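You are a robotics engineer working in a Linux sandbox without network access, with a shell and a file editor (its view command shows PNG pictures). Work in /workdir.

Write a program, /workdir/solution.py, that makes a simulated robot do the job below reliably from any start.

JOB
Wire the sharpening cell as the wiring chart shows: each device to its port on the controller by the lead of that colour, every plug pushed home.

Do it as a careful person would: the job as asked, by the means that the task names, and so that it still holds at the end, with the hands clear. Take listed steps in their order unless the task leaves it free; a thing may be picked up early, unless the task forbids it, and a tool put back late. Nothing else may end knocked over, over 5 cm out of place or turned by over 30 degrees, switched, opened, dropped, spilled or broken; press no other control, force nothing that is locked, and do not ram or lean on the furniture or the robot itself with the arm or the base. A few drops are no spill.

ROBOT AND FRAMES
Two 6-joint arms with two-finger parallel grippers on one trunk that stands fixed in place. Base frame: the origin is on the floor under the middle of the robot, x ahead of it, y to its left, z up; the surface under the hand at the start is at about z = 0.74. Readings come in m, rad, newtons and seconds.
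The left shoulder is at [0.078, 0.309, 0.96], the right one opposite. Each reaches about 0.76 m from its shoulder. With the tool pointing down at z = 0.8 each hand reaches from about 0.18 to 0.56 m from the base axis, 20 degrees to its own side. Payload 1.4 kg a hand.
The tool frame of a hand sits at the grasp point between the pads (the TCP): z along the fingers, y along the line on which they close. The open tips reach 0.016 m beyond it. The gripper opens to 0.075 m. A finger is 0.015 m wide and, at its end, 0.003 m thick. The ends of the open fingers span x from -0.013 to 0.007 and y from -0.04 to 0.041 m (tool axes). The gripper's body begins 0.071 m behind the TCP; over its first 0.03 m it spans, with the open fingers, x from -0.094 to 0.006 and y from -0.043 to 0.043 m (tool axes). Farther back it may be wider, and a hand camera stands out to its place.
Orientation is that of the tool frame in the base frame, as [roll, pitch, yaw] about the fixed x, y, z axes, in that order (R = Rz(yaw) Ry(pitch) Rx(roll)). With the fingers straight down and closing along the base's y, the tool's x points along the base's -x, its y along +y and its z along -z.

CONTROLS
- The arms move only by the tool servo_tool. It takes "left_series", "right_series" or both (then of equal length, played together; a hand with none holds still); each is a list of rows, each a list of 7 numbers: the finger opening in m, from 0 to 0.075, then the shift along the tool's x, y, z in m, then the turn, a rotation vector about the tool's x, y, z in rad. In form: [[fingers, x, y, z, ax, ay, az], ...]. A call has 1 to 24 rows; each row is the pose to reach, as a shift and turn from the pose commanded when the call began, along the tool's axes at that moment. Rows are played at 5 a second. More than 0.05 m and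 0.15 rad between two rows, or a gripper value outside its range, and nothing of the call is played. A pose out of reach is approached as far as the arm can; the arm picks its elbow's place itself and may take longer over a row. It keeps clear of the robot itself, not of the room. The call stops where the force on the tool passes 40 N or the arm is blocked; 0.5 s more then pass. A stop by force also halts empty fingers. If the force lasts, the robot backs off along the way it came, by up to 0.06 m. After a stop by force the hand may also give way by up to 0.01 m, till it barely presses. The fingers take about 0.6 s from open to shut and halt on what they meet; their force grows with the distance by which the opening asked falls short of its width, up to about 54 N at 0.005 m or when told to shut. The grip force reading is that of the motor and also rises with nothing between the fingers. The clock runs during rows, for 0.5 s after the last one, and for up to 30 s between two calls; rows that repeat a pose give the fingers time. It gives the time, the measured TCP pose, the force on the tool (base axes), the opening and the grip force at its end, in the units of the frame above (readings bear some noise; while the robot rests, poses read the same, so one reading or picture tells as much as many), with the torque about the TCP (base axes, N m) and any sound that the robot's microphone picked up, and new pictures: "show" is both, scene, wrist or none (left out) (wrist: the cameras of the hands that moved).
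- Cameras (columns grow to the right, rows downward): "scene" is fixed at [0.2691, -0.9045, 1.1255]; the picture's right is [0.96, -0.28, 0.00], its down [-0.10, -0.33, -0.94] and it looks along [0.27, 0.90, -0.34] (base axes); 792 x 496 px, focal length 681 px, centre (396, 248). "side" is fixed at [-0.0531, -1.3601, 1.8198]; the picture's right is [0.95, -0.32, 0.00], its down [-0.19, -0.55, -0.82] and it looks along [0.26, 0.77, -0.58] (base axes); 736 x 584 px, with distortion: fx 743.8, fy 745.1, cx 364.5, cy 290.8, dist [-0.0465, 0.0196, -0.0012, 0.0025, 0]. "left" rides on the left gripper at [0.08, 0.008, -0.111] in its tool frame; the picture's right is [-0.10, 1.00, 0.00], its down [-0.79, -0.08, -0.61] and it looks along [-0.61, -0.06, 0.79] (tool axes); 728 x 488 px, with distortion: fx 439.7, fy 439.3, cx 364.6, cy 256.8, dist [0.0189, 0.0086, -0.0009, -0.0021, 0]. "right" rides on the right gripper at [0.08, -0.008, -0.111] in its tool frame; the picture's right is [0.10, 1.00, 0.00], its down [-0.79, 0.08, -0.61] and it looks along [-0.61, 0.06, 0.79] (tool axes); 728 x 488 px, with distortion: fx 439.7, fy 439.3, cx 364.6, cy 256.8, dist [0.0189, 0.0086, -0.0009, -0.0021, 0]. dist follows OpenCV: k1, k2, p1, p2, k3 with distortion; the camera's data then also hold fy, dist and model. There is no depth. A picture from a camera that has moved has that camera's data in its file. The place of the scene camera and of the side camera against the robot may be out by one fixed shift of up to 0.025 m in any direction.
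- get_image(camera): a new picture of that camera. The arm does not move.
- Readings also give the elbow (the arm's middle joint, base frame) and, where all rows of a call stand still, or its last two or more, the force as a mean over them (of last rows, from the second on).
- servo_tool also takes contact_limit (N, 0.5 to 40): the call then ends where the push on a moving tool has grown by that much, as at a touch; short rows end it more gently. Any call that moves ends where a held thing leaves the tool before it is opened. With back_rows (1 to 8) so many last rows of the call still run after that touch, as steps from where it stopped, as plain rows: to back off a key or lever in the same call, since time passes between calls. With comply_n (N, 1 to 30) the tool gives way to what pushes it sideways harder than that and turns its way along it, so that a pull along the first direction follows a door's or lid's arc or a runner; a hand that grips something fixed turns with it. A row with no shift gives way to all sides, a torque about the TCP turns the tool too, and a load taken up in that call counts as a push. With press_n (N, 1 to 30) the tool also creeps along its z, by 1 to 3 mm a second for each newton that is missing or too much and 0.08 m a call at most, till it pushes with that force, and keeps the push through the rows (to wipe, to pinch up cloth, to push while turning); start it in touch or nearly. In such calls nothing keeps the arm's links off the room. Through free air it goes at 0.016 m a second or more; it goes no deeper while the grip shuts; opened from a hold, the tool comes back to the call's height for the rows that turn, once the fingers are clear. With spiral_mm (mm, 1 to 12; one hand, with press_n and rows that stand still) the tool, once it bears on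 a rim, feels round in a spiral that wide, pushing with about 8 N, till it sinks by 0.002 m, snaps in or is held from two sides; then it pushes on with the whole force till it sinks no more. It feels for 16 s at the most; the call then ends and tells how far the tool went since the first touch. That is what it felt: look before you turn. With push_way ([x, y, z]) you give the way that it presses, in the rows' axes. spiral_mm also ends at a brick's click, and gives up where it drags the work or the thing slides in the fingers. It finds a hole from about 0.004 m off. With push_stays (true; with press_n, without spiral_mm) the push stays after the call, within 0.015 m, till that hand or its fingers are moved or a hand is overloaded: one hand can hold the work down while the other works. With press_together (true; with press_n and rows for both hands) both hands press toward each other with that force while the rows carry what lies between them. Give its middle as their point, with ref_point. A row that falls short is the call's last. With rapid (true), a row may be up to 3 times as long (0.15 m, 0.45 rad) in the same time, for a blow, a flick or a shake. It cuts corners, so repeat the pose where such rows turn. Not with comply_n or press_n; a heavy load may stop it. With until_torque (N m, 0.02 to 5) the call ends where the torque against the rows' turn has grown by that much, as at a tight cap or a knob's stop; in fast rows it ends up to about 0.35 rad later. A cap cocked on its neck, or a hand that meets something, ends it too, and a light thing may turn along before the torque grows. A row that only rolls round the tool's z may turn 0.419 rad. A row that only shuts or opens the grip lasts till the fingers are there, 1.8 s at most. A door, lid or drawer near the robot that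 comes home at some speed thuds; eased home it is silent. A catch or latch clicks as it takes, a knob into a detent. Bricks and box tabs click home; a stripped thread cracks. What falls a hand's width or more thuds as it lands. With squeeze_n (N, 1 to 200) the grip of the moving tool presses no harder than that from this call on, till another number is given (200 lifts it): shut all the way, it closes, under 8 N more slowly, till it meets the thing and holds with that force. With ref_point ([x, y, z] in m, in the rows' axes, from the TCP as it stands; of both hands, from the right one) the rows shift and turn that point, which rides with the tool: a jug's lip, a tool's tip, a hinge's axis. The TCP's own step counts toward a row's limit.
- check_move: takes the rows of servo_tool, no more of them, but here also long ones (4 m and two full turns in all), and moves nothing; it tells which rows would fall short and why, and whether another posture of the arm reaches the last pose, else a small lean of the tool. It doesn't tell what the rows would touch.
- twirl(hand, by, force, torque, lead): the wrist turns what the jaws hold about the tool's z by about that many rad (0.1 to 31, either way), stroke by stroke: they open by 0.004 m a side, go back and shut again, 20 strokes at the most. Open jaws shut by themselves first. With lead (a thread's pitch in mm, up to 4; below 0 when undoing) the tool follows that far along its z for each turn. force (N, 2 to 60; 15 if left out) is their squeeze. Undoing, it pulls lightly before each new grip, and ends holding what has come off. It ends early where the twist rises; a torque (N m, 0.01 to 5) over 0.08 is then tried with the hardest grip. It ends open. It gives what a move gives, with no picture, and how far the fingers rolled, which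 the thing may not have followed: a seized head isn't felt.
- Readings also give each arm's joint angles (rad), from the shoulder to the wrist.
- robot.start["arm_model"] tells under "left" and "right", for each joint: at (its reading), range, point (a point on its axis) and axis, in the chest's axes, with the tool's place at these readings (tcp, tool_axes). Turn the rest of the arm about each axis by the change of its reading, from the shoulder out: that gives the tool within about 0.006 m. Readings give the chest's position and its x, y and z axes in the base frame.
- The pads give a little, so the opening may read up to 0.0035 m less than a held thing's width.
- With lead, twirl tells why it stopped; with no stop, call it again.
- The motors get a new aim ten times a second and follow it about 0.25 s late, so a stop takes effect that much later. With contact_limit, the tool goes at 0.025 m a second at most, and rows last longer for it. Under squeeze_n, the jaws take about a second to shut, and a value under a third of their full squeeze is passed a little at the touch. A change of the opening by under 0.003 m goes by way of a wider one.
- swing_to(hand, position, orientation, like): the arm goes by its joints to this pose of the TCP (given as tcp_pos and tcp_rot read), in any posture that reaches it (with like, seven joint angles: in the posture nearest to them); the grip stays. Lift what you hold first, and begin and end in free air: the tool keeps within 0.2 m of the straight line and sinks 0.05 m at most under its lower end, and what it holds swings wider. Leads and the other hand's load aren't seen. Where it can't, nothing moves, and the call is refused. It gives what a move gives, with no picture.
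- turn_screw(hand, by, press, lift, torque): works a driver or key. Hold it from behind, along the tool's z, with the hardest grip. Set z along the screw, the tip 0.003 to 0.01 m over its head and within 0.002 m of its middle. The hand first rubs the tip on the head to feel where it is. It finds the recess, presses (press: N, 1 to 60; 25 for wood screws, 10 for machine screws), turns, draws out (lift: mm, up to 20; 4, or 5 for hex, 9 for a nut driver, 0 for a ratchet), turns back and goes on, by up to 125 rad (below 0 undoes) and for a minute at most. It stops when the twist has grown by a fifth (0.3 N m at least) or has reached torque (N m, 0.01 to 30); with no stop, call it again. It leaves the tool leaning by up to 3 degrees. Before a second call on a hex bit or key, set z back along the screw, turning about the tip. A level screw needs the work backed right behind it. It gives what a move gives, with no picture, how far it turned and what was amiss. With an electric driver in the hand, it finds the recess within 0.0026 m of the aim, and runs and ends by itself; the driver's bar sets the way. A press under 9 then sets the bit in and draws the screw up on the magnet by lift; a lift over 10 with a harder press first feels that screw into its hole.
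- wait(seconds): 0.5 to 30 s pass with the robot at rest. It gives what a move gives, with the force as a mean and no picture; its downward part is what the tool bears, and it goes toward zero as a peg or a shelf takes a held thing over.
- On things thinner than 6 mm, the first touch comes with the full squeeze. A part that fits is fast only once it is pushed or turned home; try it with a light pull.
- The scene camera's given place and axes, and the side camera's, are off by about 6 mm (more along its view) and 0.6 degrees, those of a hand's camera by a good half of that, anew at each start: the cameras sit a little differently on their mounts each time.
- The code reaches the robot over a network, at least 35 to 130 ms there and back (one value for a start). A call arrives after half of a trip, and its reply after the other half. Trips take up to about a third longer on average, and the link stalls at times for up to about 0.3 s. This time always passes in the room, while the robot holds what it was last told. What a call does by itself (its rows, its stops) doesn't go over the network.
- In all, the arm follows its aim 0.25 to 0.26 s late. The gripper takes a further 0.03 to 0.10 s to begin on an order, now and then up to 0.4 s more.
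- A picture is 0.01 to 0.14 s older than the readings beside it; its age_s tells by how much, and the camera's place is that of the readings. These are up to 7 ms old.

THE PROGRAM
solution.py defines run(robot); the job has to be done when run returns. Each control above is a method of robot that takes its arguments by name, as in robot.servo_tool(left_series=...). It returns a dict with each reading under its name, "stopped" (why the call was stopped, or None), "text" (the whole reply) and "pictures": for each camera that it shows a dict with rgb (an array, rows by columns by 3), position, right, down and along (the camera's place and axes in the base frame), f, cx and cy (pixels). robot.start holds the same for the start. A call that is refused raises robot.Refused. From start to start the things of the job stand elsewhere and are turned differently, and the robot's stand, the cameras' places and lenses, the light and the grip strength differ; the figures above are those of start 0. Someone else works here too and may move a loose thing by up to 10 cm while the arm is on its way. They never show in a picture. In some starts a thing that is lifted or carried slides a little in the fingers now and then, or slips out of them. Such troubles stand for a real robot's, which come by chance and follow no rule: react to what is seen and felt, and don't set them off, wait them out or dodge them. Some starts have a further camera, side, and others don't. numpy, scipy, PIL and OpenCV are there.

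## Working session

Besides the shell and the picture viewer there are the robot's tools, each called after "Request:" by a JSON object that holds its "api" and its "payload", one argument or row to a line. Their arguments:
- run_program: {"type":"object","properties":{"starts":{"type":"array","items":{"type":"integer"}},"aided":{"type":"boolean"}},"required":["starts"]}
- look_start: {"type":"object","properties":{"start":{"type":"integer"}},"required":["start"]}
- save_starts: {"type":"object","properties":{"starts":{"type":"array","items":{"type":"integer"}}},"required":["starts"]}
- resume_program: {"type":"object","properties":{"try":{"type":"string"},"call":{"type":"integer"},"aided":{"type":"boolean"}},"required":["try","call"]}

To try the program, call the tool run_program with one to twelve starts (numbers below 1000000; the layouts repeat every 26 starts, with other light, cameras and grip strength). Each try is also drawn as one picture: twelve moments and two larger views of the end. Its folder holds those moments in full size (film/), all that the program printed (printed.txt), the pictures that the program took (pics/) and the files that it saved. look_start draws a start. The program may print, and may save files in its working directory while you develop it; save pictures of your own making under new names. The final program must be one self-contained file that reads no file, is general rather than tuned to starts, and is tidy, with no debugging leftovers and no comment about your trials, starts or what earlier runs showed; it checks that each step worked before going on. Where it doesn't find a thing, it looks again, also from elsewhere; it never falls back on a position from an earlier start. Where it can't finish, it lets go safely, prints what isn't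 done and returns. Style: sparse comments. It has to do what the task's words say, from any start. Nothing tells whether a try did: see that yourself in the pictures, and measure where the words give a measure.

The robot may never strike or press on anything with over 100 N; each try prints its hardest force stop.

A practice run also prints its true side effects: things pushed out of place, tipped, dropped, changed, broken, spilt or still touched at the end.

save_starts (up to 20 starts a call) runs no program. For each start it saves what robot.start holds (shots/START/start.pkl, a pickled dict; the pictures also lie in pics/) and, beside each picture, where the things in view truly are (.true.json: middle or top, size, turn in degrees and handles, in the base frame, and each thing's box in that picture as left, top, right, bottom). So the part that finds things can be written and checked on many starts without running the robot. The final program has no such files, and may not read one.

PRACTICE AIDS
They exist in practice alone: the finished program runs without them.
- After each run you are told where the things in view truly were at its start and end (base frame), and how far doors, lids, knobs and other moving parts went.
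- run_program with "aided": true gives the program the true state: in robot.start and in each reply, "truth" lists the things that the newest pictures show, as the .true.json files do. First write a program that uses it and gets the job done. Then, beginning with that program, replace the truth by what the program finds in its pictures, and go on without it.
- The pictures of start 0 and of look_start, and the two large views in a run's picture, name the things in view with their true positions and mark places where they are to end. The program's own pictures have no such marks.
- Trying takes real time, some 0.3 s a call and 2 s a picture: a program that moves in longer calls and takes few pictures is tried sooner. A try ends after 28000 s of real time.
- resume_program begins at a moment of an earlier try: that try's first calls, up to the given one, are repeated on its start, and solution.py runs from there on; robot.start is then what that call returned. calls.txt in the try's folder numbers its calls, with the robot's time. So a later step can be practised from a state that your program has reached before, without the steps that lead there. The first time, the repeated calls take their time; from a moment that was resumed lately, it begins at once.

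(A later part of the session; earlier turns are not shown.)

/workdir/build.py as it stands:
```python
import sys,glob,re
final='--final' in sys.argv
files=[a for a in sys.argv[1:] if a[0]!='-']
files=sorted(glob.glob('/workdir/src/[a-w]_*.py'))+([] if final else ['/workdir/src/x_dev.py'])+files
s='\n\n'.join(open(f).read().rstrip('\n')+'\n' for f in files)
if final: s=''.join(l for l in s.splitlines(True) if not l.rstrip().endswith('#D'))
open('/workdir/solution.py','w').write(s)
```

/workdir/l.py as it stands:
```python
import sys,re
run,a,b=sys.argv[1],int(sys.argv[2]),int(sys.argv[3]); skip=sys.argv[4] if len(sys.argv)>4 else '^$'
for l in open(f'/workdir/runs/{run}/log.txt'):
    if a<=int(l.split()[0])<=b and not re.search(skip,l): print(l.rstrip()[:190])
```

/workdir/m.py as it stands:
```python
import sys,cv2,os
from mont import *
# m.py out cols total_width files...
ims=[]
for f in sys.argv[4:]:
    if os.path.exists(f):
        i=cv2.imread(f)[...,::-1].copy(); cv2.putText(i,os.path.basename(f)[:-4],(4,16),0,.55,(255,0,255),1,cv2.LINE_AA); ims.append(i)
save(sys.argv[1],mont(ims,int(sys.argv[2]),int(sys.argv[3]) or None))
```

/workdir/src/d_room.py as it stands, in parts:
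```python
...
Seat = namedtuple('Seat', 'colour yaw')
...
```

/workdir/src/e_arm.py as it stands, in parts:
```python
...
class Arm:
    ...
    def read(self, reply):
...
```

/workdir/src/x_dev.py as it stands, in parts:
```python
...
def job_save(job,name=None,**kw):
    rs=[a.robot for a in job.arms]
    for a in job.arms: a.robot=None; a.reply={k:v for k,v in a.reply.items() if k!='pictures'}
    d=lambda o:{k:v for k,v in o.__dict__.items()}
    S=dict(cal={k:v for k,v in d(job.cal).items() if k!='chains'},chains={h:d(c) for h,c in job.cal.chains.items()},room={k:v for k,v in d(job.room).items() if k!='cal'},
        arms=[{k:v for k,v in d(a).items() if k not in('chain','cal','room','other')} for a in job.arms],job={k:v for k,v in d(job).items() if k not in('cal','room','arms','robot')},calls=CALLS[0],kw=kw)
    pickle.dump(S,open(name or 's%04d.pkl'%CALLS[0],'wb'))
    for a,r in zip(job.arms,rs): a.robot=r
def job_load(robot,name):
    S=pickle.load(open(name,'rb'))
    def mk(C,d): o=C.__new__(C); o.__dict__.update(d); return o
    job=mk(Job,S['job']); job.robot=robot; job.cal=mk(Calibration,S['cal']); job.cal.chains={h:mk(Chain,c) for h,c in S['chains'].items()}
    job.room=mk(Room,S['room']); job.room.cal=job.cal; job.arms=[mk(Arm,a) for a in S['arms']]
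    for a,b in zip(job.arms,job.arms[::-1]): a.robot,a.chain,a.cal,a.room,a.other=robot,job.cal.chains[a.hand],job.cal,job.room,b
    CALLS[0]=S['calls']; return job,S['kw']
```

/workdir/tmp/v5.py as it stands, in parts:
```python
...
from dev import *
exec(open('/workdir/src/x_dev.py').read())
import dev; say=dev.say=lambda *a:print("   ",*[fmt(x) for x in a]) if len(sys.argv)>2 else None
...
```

```bash
cd /workdir && python3 - <<'E'
def sub(f,a,b,n=1):
    s=open(f).read(); assert s.count(a)>=1,(f,a); open(f,'w').write(s.replace(a,b,n))
sub('src/x_dev.py',"room={k:v for k,v in d(job.room).items() if k!='cal'}","room=dict(tried=job.room.tried,plugged={k:tuple(v) for k,v in job.room.plugged.items()})")
sub('src/x_dev.py',"job.room.cal=job.cal;","job.room.cal=job.cal; job.room.plugged={k:Seat(*v) for k,v in job.room.plugged.items()};")
E
python3 l.py 027_start1 25 178 | cut -c1-210;  python3 l.py 027_start12 25 178 "in hand|fit|again" | cut -c1-210; python3 m.py tmp/m.png 2 1456 runs/027_start1/*over.jpg runs/027_start12/*_over.jpg
```

```text
  28 survey (0.406 -0.031) [4, 4] 12
  33 order ['green', 'red', 'yellow', 'blue'] {('yellow', 'blue'), ('blue', 'yellow')} {'red': 2, 'yellow': 2, 'green': 2, 'blue': 2}
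  36 find green 0 right [] 2 TRUE [0.66, -0.027, 0.746] t90 y-124.0 z[0.74, 0.753] [0.599, -0.166, 0.746] t90 y-117.0 z[0.74, 0.753]
  38   fit 1.03 (0.601 -0.169 0.748) (-0.895 0.447 -0.002) (-1.000 -0.017)
  38   fit 1.03 (0.662 -0.032 0.749) (-0.809 0.587 -0.025) (-0.999 -0.027)
  38 find green 1 right ['(0.603 -0.168 0.747)', '(0.664 -0.030 0.747)'] 0 TRUE [0.66, -0.027, 0.746] t90 y-124.0 z[0.74, 0.753] [0.599, -0.166, 0.746] t90 y-117.0 z[0.74, 0.753]
  38 plan green lamp 3.65 (0.603 -0.168 0.747) (-0.895 0.447 0.000) right front
  38 aim 1.23 [phi 120.0 psi 180 s 11.5 off 2.1 y -0.0] skew -1.431e-15 tilt -7.017e-15 q2 1.23
  41   again 1.03 (0.600 -0.167 0.746) (-0.892 0.451 -0.006) (-1.000 -0.007)
  41 aim 1.18 [phi 115.0 psi 180 s 11.5 off 2.0 y 0.0] skew 6.326e-16 tilt -7.017e-15 q2 1.11
  43 low (-1.0 0.3 -0.1) 1.00 0 TRUE (-2.8 0.4 0.4) tilt 90 yaw -117.0
  46 touch (-1.2 0.3 -0.7)
  47 shut right [phi 114.9 psi -180 s 12.7 off 1.3 y 0.3] 0.0118 None
  49 in hand right [phi 114.9 psi -180 s 12.7 off 1.3 y 0.0] -> [phi 115.9 psi -180 s 13.1 off 1.0 y -0.4] 0.86 0.0118 TRUE (-1.6 -0.2 0.5) tilt 90 yaw -116.0
  49 meet right 4.17 (0.525 -0.153 0.901) (-0.394 -0.892 -0.223) [phi 40.0 psi 90 s -5.5 off -0.0 y 0.0] q2 1.30 1.26
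  52 in hand right [phi 115.9 psi -180 s 13.1 off 1.0 y -0.4] -> [phi 116.0 psi 180 s 13.2 off 0.8 y -0.2] 0.86 0.0118 TRUE (-0.3 -4.0 0.5) tilt 78 yaw -23.0
  58 take (1.7 4.5 2.2) 1.23 0.44 0.05747 TRUE (-0.7 -5.4 -3.4) tilt 78 yaw -23.0
  60 take (2.9 0.7 3.2) 2.56 0.41 0.09302 TRUE (-2.6 -8.1 -4.8) tilt 78 yaw -23.0
  68 at (4.5 1.0 6.4) giver moved 5.03
  68 RETAKE the hands did not meet to pass the green plug
  73 in hand right [phi 116.0 psi 180 s 13.2 off 0.8 y -0.2] -> [phi 116.0 psi -180 s 13.2 off 1.0 y -0.2] 0.86 0.0118 TRUE (0.2 -2.6 1.3) tilt 78 yaw -23.0
  73 meet right 4.96 (0.511 -0.104 0.897) (-0.624 -0.735 -0.266) [phi 40.0 psi 90 s -5.5 off -0.0 y 0.0] q2 1.92 1.15
  75 in hand right [phi 116.0 psi -180 s 13.2 off 1.0 y -0.2] -> [phi 116.0 psi -180 s 13.2 off 1.0 y -0.3] 0.86 0.0118 TRUE (0.2 -3.4 1.5) tilt 74 yaw -42.0
  79 take (-2.9 6.8 -1.6) 0.76 0.59 0 TRUE (6.1 -1.3 -2.9) tilt 74 yaw -42.0
  81 take (-0.213 0.028 -0.319) 0.86 0.60 0 TRUE (6.3 -0.9 -2.8) tilt 74 yaw -42.0
  85 at (1.2 1.0 0.4) giver moved 0.98
  86 shut left [phi 40.2 psi 90 s -6.6 off -0.7 y 1.0] 0.0122 None
  91 in hand left [phi 40.2 psi 90 s -6.6 off -0.7 y 0.0] -> [phi 40.1 psi 90 s -7.3 off 0.2 y 0.0] 0.93 0.0121 TRUE (6.1 -1.3 -1.9) tilt 74 yaw -43.0
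  91 insert green lamp left 1.96 q2 0.86
  94 in hand left [phi 40.1 psi 90 s -7.3 off 0.2 y 0.0] -> [phi 40.1 psi 90 s -7.0 off 0.1 y -0.3] 0.93 0.0121 TRUE (1.9 1.7 -0.9) tilt 1 yaw -59.0
  94 hole True 2 (0.7 -1.7)
 102 lower 0.4,-0.0,5.4 -1.1,1.9,1.4 -0.8,0.8,0.7 1.4,1.1,0.8 1.9,-0.3,0.2 1.9,0.0,0.2 TRUE (0.688 0.685 0.675) tilt 4 yaw -57.0
 105 in hand left [phi 40.1 psi 90 s -7.0 off 0.1 y -0.3] -> [phi 40.1 psi 90 s -6.8 off 0.1 y -0.3] 0.93 0.0121 TRUE (1.6 0.1 0.3) tilt 2 yaw -59.0
 105 hole True 2 (-1.2 -0.8)
 114 lower 0.8,-0.4,5.4 -0.8,0.0,3.1 -2.2,-0.8,3.2 -1.7,-2.2,4.2 -0.1,-0.2,3.8 TRUE (1.4 -0.3 0.5) tilt 3 yaw -59.0
 118    ! servo_tool stopped in row 6 (left hand): the arm was blocked; the commanded pose is now the measured one {}
 120 push 4:-0.7 8:-2.1 11:-3.3 14:0.2 relaxed 0.93 False TRUE (-0.3 -2.1 1.6) tilt 3 yaw -59.0
 123 in hand left [phi 40.1 psi 90 s -6.8 off 0.1 y -0.3] -> [phi 40.1 psi 90 s -6.8 off 0.1 y -0.3] 0.93 0.0121 TRUE (1.1 -0.4 0.7) tilt 3 yaw -60.0
 123 hole False 1 (-1.9 0.4)
 132 lower 0.5,0.1,3.7 -0.3,1.8,-0.2 -0.2,0.6,-0.1 1.2,-0.9,-0.7 1.4,-0.7,-0.4 TRUE (0.2 -1.0 0.3) tilt 3 yaw -59.0
 135    ! servo_tool stopped in row 6 (left hand): the arm was blocked; the commanded pose is now the measured one {'heard': 'snap'}
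 138 push 4:-5.7 8:-11.2 11:-12.8 relaxed -13.05 True TRUE (1.3 -0.9 0.6) tilt 2 yaw -60.0
 141 DONE green lamp
  25 order ['green', 'yellow', 'blue', 'red'] set() {'red': 1, 'yellow': 2, 'green': 2, 'blue': 2}
  28 find green 0 right [] 2 TRUE [0.514, -0.148, 0.746] t90 y-83.0 z[0.74, 0.753] [0.531, -0.287, 0.746] t90 y-83.0 z[0.74, 0.753]
  30 find green 1 right ['(0.505 -0.148 0.747)', '(0.522 -0.285 0.747)'] 0 TRUE [0.514, -0.148, 0.746] t90 y-83.0 z[0.74, 0.753] [0.531, -0.287, 0.746] t90 y-83.0 z[0.74, 0.753]
  30 plan green lamp 4.90 (0.505 -0.148 0.747) (-0.992 -0.124 0.000) right rear
  30 aim 3.76 [phi 100.0 psi 180 s -7.5 off 1.3 y 0.0] skew 1.635e-16 tilt -7.017e-15 q2 1.22
  32 aim 3.76 [phi 100.0 psi 180 s -7.5 off 1.3 y 0.0] skew -5.135e-16 tilt -7.017e-15 q2 1.22
  35 low (0.265 -0.066 0.009) 1.00 0 TRUE (-11.4 2.7 0.5) tilt 90 yaw -83.0
  41 touch (0.0 1.0 0.8)
  42 shut right [phi 100.2 psi 180 s -7.7 off 2.0 y -0.9] 0.0122 None
  44 meet right 0.83 (0.431 -0.204 0.916) (-0.993 0.078 0.093) [phi -135.0 psi -90 s 11.5 off -0.0 y 0.0] q2 1.62 1.69
  51 take (-0.049 0.182 0.226) 1.91 0.58 0.08889 TRUE (-9.5 -0.3 -0.0) tilt 95 yaw -98.0
  54 take (0.075 0.080 0.377) 0.41 0.58 0.09091 TRUE (-9.2 -0.5 -0.1) tilt 95 yaw -98.0
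  56 at (0.224 -0.071 0.059) giver moved 0.07544
  57 shut left [phi -134.9 psi -90 s 11.7 off 0.1 y -0.1] 0.0117 None
  62 meet left 3.73 (0.470 -0.126 0.947) (-0.070 0.993 0.091) [phi 35.0 psi 0 s -5.5 off 0.0 y 0.0] q2 1.90 1.59
  69 take (7.3 -5.2 3.7) 16.17 0.79 0.04082 TRUE (-6.6 1.9 -1.3) tilt 98 yaw -18.0
  71 take (0.734 -0.474 0.657) 2.19 0.72 0.01053 TRUE (-5.8 3.0 -1.0) tilt 98 yaw -19.0
  71 RETAKE the right arm cannot reach a pose
  76 meet left 3.19 (0.545 -0.111 0.927) (-0.261 0.937 0.232) [phi 40.0 psi 0 s -5.5 off -0.0 y 0.0] q2 1.81 1.30
  83 take (8.9 -3.1 4.0) 8.26 0.69 0.03158 TRUE (-6.4 1.9 -2.4) tilt 110 yaw -6.0
  88 take (-0.1 2.5 0.9) 0.69 0.65 0 TRUE (-5.9 1.6 -2.6) tilt 110 yaw -6.0
  91 at (0.505 0.666 0.341) giver moved 0.67
  92 shut right [phi 40.3 psi -0 s -6.1 off -0.1 y 0.7] 0.0124 None
  98 insert green lamp right 0.58 q2 2.51
 101 hole True 21 (0.8 1.1)
 112 lower -0.3,0.2,5.4 -0.1,0.5,3.6 -0.3,-0.6,2.3 -0.0,-1.8,1.2 -1.0,0.5,-0.4 -0.3,0.8,-1.3 0.3,1.2,-1.3 0.6,1.5,-1.4 1.7,1.2,-1.3 TRUE (-8.8 1.8 -0.8) tilt 2 yaw 121.0
 115 hole True 20 (-3.3 3.7)
 125 lower 0.1,0.3,5.7 -0.1,-3.2,4.4 -0.1,0.3,1.8 0.7,2.4,1.2 1.0,1.8,1.3 1.3,1.5,0.7 1.2,1.8,0.7 1.9,1.0,0.7 1.7,1.3,0.8 TRUE (-7.9 1.1 -0.0) tilt 1 yaw 120.0
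 131 push 4:-0.5 8:-1.4 11:-2.3 14:-3.4 relaxed 1.35 False TRUE (-8.0 2.3 0.5) tilt 1 yaw 120.0
 134 hole True 19 (0.4 1.1)
 145 lower 0.4,0.2,5.9 0.1,-2.4,4.3 -0.9,-0.3,2.5 0.5,-0.3,0.7 1.4,-0.1,0.7 0.9,-0.2,-0.6 0.8,-0.2,-0.8 0.1,-0.5,-2.7 0.2,-0.8,-3.9 0.0,-0.6,-5.4 0.0,-0.5,-6.5 TRUE (-9.0 2.1 -0.4) tilt 2 ya
 148    ! servo_tool None {'heard': 'snap'}
 151 push 4:-8.8 8:-10.8 11:-15.1 relaxed -12.51 True TRUE (-7.4 1.6 -0.3) tilt 1 yaw 119.0
 154 DONE green lamp
```

View /workdir/tmp/m.png

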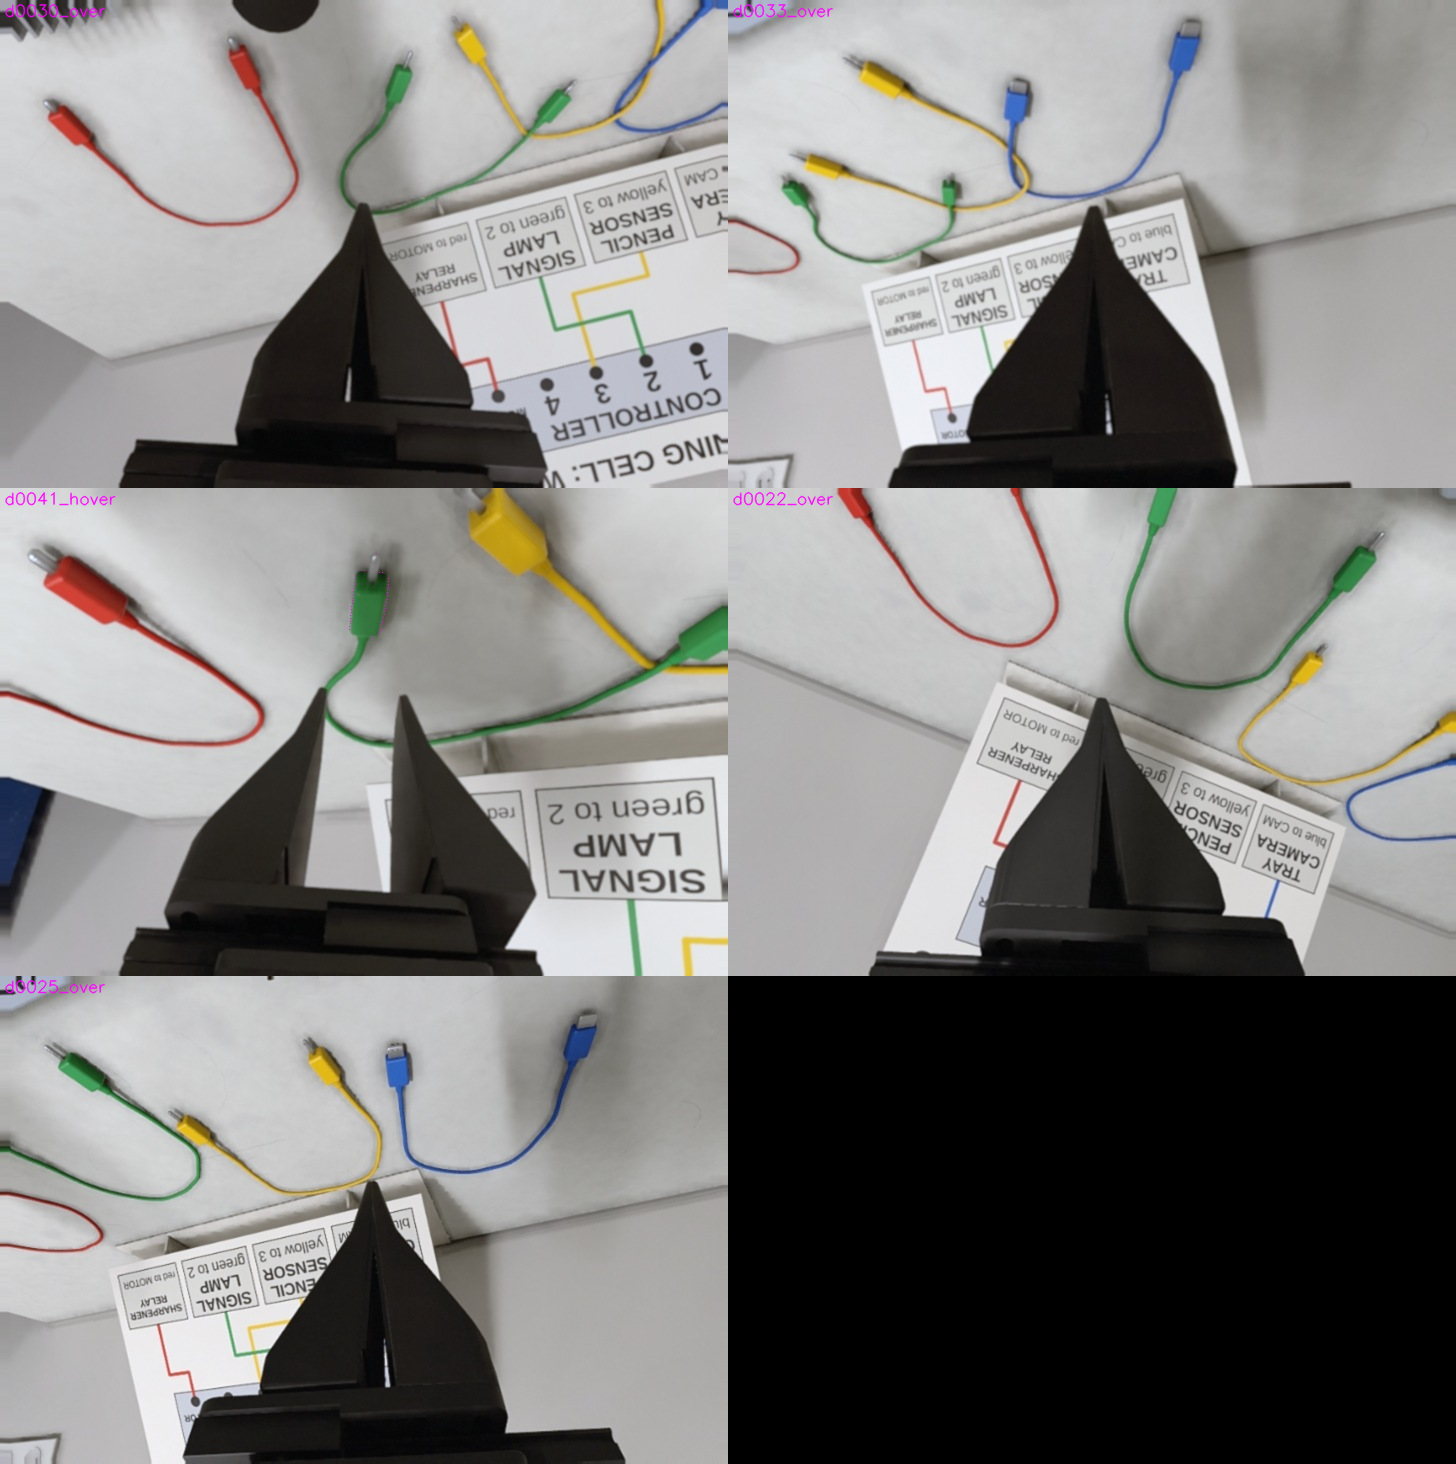

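```bash
cd /workdir && python3 l.py 027_start12 56 98 | grep "in hand" | cut -c1-210; python3 l.py 027_start2 38 108 "fit|again|find" | cut -c1-230; ls runs/027_start12/d00[5-9]*; python3 m.py tmp/m2.png 5 1600 runs/027_start12/d00[6-9]*_{hand,take}.jpg runs/027_start1/d005[2-9]* runs/027_start1/d0060*
```

```text
  62 in hand: slid? 0.53 [phi -134.9 psi -90 s 12.1 off -1.7 y 2.3]
  62 in hand left [phi -134.9 psi -90 s 11.7 off 0.1 y -0.0] -> [phi -158.8 psi -90 s 15.5 off 1.5 y 2.1] 0.62 0.0117 TRUE (-6.7 -4.8 -2.4) tilt 94 yaw -98.0
  65 in hand: slid? 0.89 [phi -158.8 psi -90 s 16.1 off 1.8 y 2.7]
  65 in hand left [phi -158.8 psi -90 s 15.5 off 1.5 y 2.1] -> [phi -154.6 psi -90 s 16.8 off 0.0 y 2.7] 0.94 0.0117 TRUE (-2.6 -3.9 -6.2) tilt 98 yaw -18.0
  76 in hand: slid? 0.89 [phi -154.6 psi -90 s 16.2 off -0.6 y 2.7]
  76 in hand left [phi -154.6 psi -90 s 16.8 off 0.0 y 2.7] -> [phi -148.6 psi -90 s 14.1 off -0.4 y 2.8] 0.94 0.0117 TRUE (-3.0 -2.1 -5.7) tilt 98 yaw -19.0
  78 in hand: slid? 0.85 [phi -148.6 psi -90 s 15.6 off 0.4 y 2.6]
  78 in hand left [phi -148.6 psi -90 s 14.1 off -0.4 y 2.8] -> [phi -146.6 psi -90 s 17.3 off -3.5 y 2.4] 0.94 0.0117 TRUE (-0.0 -4.7 -6.6) tilt 110 yaw -6.0
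  98 in hand right [phi 40.3 psi 0 s -6.1 off -0.1 y 0.0] -> [phi 40.3 psi -0 s -6.7 off -0.0 y 0.1] 0.93 0.0121 TRUE (-6.3 2.8 -2.7) tilt 110 yaw -5.0
  40 aim 1.45 [phi 120.0 psi 180 s 11.5 off 2.1 y 0.0] skew -5.199e-16 tilt -7.017e-15 q2 1.10
  42 low (-2.2 -0.5 -0.3) 1.00 0 TRUE (-12.6 -3.8 0.3) tilt 90 yaw -78.0
  46 touch (0.028 -0.478 0.195)
  47 shut left [phi 120.1 psi 180 s 11.6 off 2.3 y 0.5] 0.0119 None
  49 in hand left [phi 120.1 psi 180 s 11.6 off 2.3 y 0.0] -> [phi 123.9 psi 180 s 11.5 off 2.0 y -0.6] 0.80 0.0119 TRUE (-11.3 -5.8 -0.7) tilt 90 yaw -78.0
  49 meet left 2.87 (0.492 0.074 0.920) (-0.680 0.731 0.061) [phi 40.0 psi -90 s -5.5 off -0.0 y 0.0] q2 1.23 1.23
  51 in hand left [phi 123.9 psi 180 s 11.5 off 2.0 y -0.6] -> [phi 123.9 psi -180 s 11.5 off 2.1 y 0.6] 0.90 0.0119 TRUE (-5.8 7.1 1.8) tilt 90 yaw -135.0
  55 take (-2.9 -3.9 -4.0) 4.24 0.62 0.01149 TRUE (-4.0 2.4 -2.1) tilt 90 yaw -136.0
  57 take (0.428 -0.466 -0.933) 0.56 0.63 0 TRUE (-4.4 1.3 -2.1) tilt 90 yaw -136.0
  62 at (0.2 0.3 1.0) giver moved 0.49
  63 shut right [phi 39.9 psi -91 s -6.4 off 0.5 y 0.3] 0.0123 None
  68 in hand right [phi 39.9 psi -90 s -6.4 off 0.5 y 0.0] -> [phi 39.9 psi -90 s -6.0 off 0.2 y 0.5] 0.93 0.0123 TRUE (-4.2 1.9 -1.9) tilt 90 yaw -136.0
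  68 insert yellow sensor right 0.97 q2 1.02
  71 in hand right [phi 39.9 psi -90 s -6.0 off 0.2 y 0.5] -> [phi 39.9 psi -90 s -5.9 off 0.2 y 0.4] 0.93 0.0123 TRUE (-0.688 -0.874 -0.640) tilt 2 yaw -129.0
  71 hole True 2 (-2.9 2.4)
  84 lower 0.1,-0.2,5.3 0.6,1.2,4.0 0.7,0.9,4.1 -0.7,-1.1,2.7 0.7,1.2,3.4 0.3,0.5,1.3 -0.1,-0.2,-1.5 -0.1,-0.2,-1.5 -0.0,-0.2,-1.5 -0.3,-0.1,-1.5 TRUE (-6.4 1.2 -1.0) tilt 2 yaw -129.0
  87 in hand right [phi 39.9 psi -90 s -5.9 off 0.2 y 0.4] -> [phi 39.9 psi -90 s -5.8 off 0.2 y 0.3] 0.93 0.0123 TRUE (-4.4 2.1 0.7) tilt 1 yaw -129.0
  87 hole False 0 (0.000 0.000)
  98 lower -0.2,-0.4,5.3 -0.4,0.1,3.2 -0.7,-0.9,0.2 -0.2,-0.3,-0.7 -0.2,0.4,-0.7 -0.1,0.1,-0.9 0.2,0.0,-1.0 TRUE (-4.6 0.9 -1.1) tilt 2 yaw -129.0
 101    ! servo_tool None {'heard': 'snap'}
 104 push 4:-4.6 8:-11.1 11:-16.6 relaxed -11.87 True TRUE (-3.5 1.7 0.1) tilt 2 yaw -129.0
 107 DONE yellow sensor
runs/027_start12/d0051_take.jpg
runs/027_start12/d0054_take.jpg
runs/027_start12/d0062_hand.jpg
runs/027_start12/d0065_hand.jpg
runs/027_start12/d0069_take.jpg
runs/027_start12/d0071_take.jpg
runs/027_start12/d0076_hand.jpg
runs/027_start12/d0078_hand.jpg
runs/027_start12/d0083_take.jpg
runs/027_start12/d0088_take.jpg
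runs/027_start12/d0098_hand.jpg
```

View /workdir/tmp/m2.png

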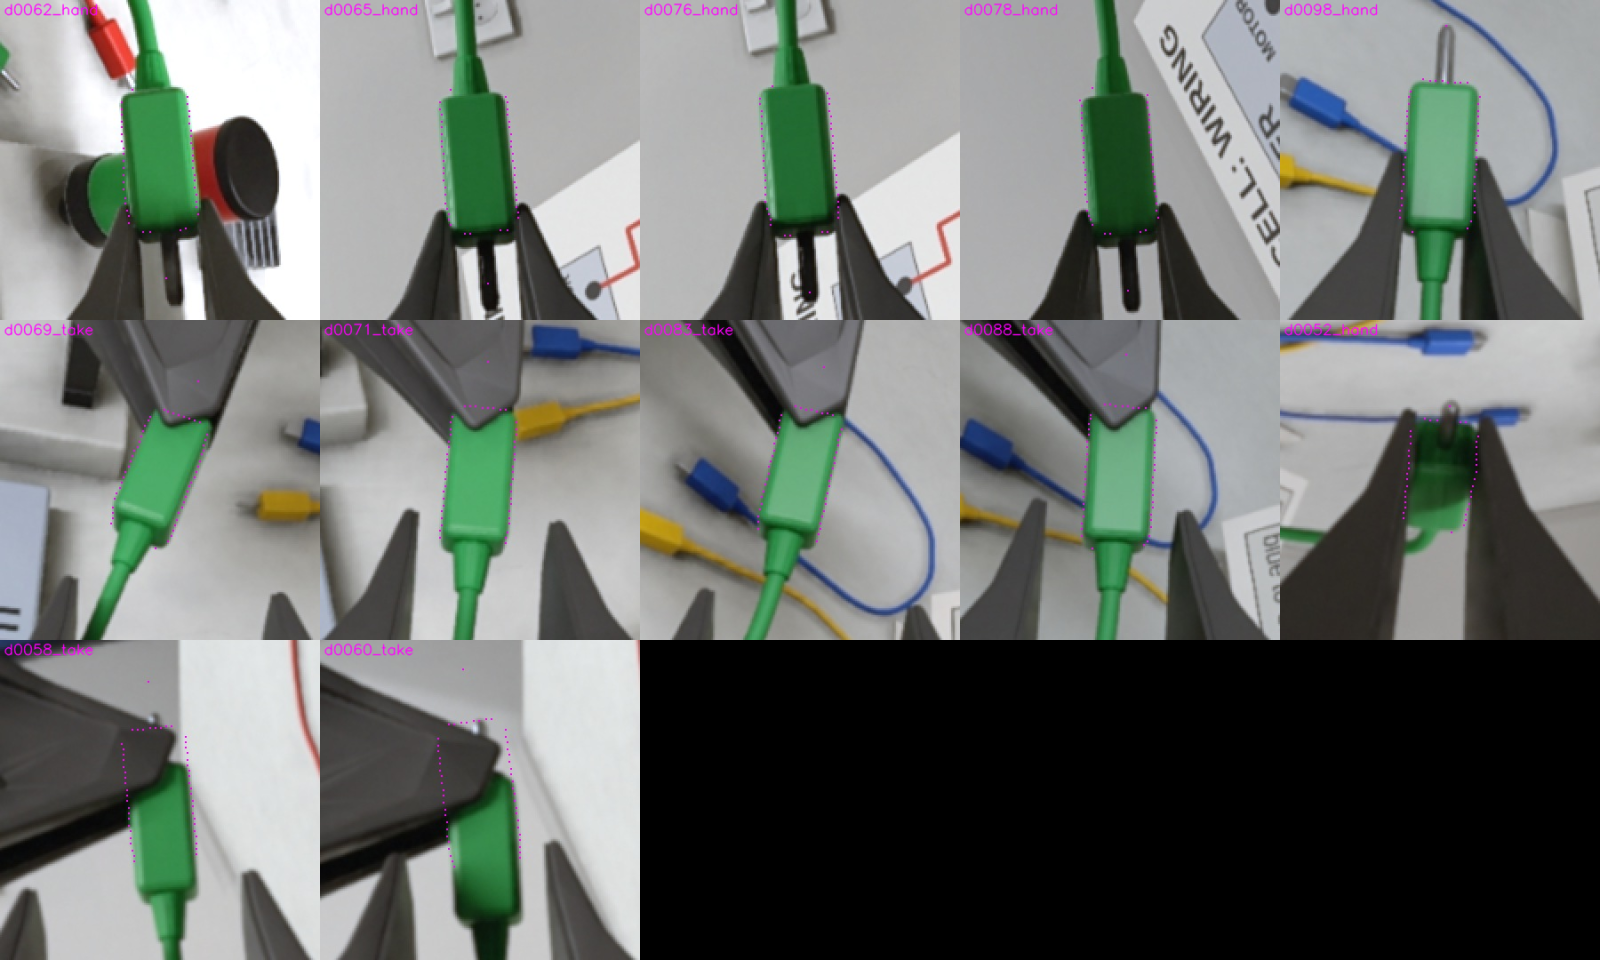

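```bash
cd /workdir && python3 build.py && wc -l src/*.py
```

```text
  160 src/a_kin.py
  217 src/b_vision.py
  195 src/c_calib.py
   98 src/d_room.py
  278 src/e_arm.py
  209 src/f_plan.py
  201 src/g_find.py
  276 src/h_hands.py
  230 src/i_job.py
   86 src/x_dev.py
 1950 total
```

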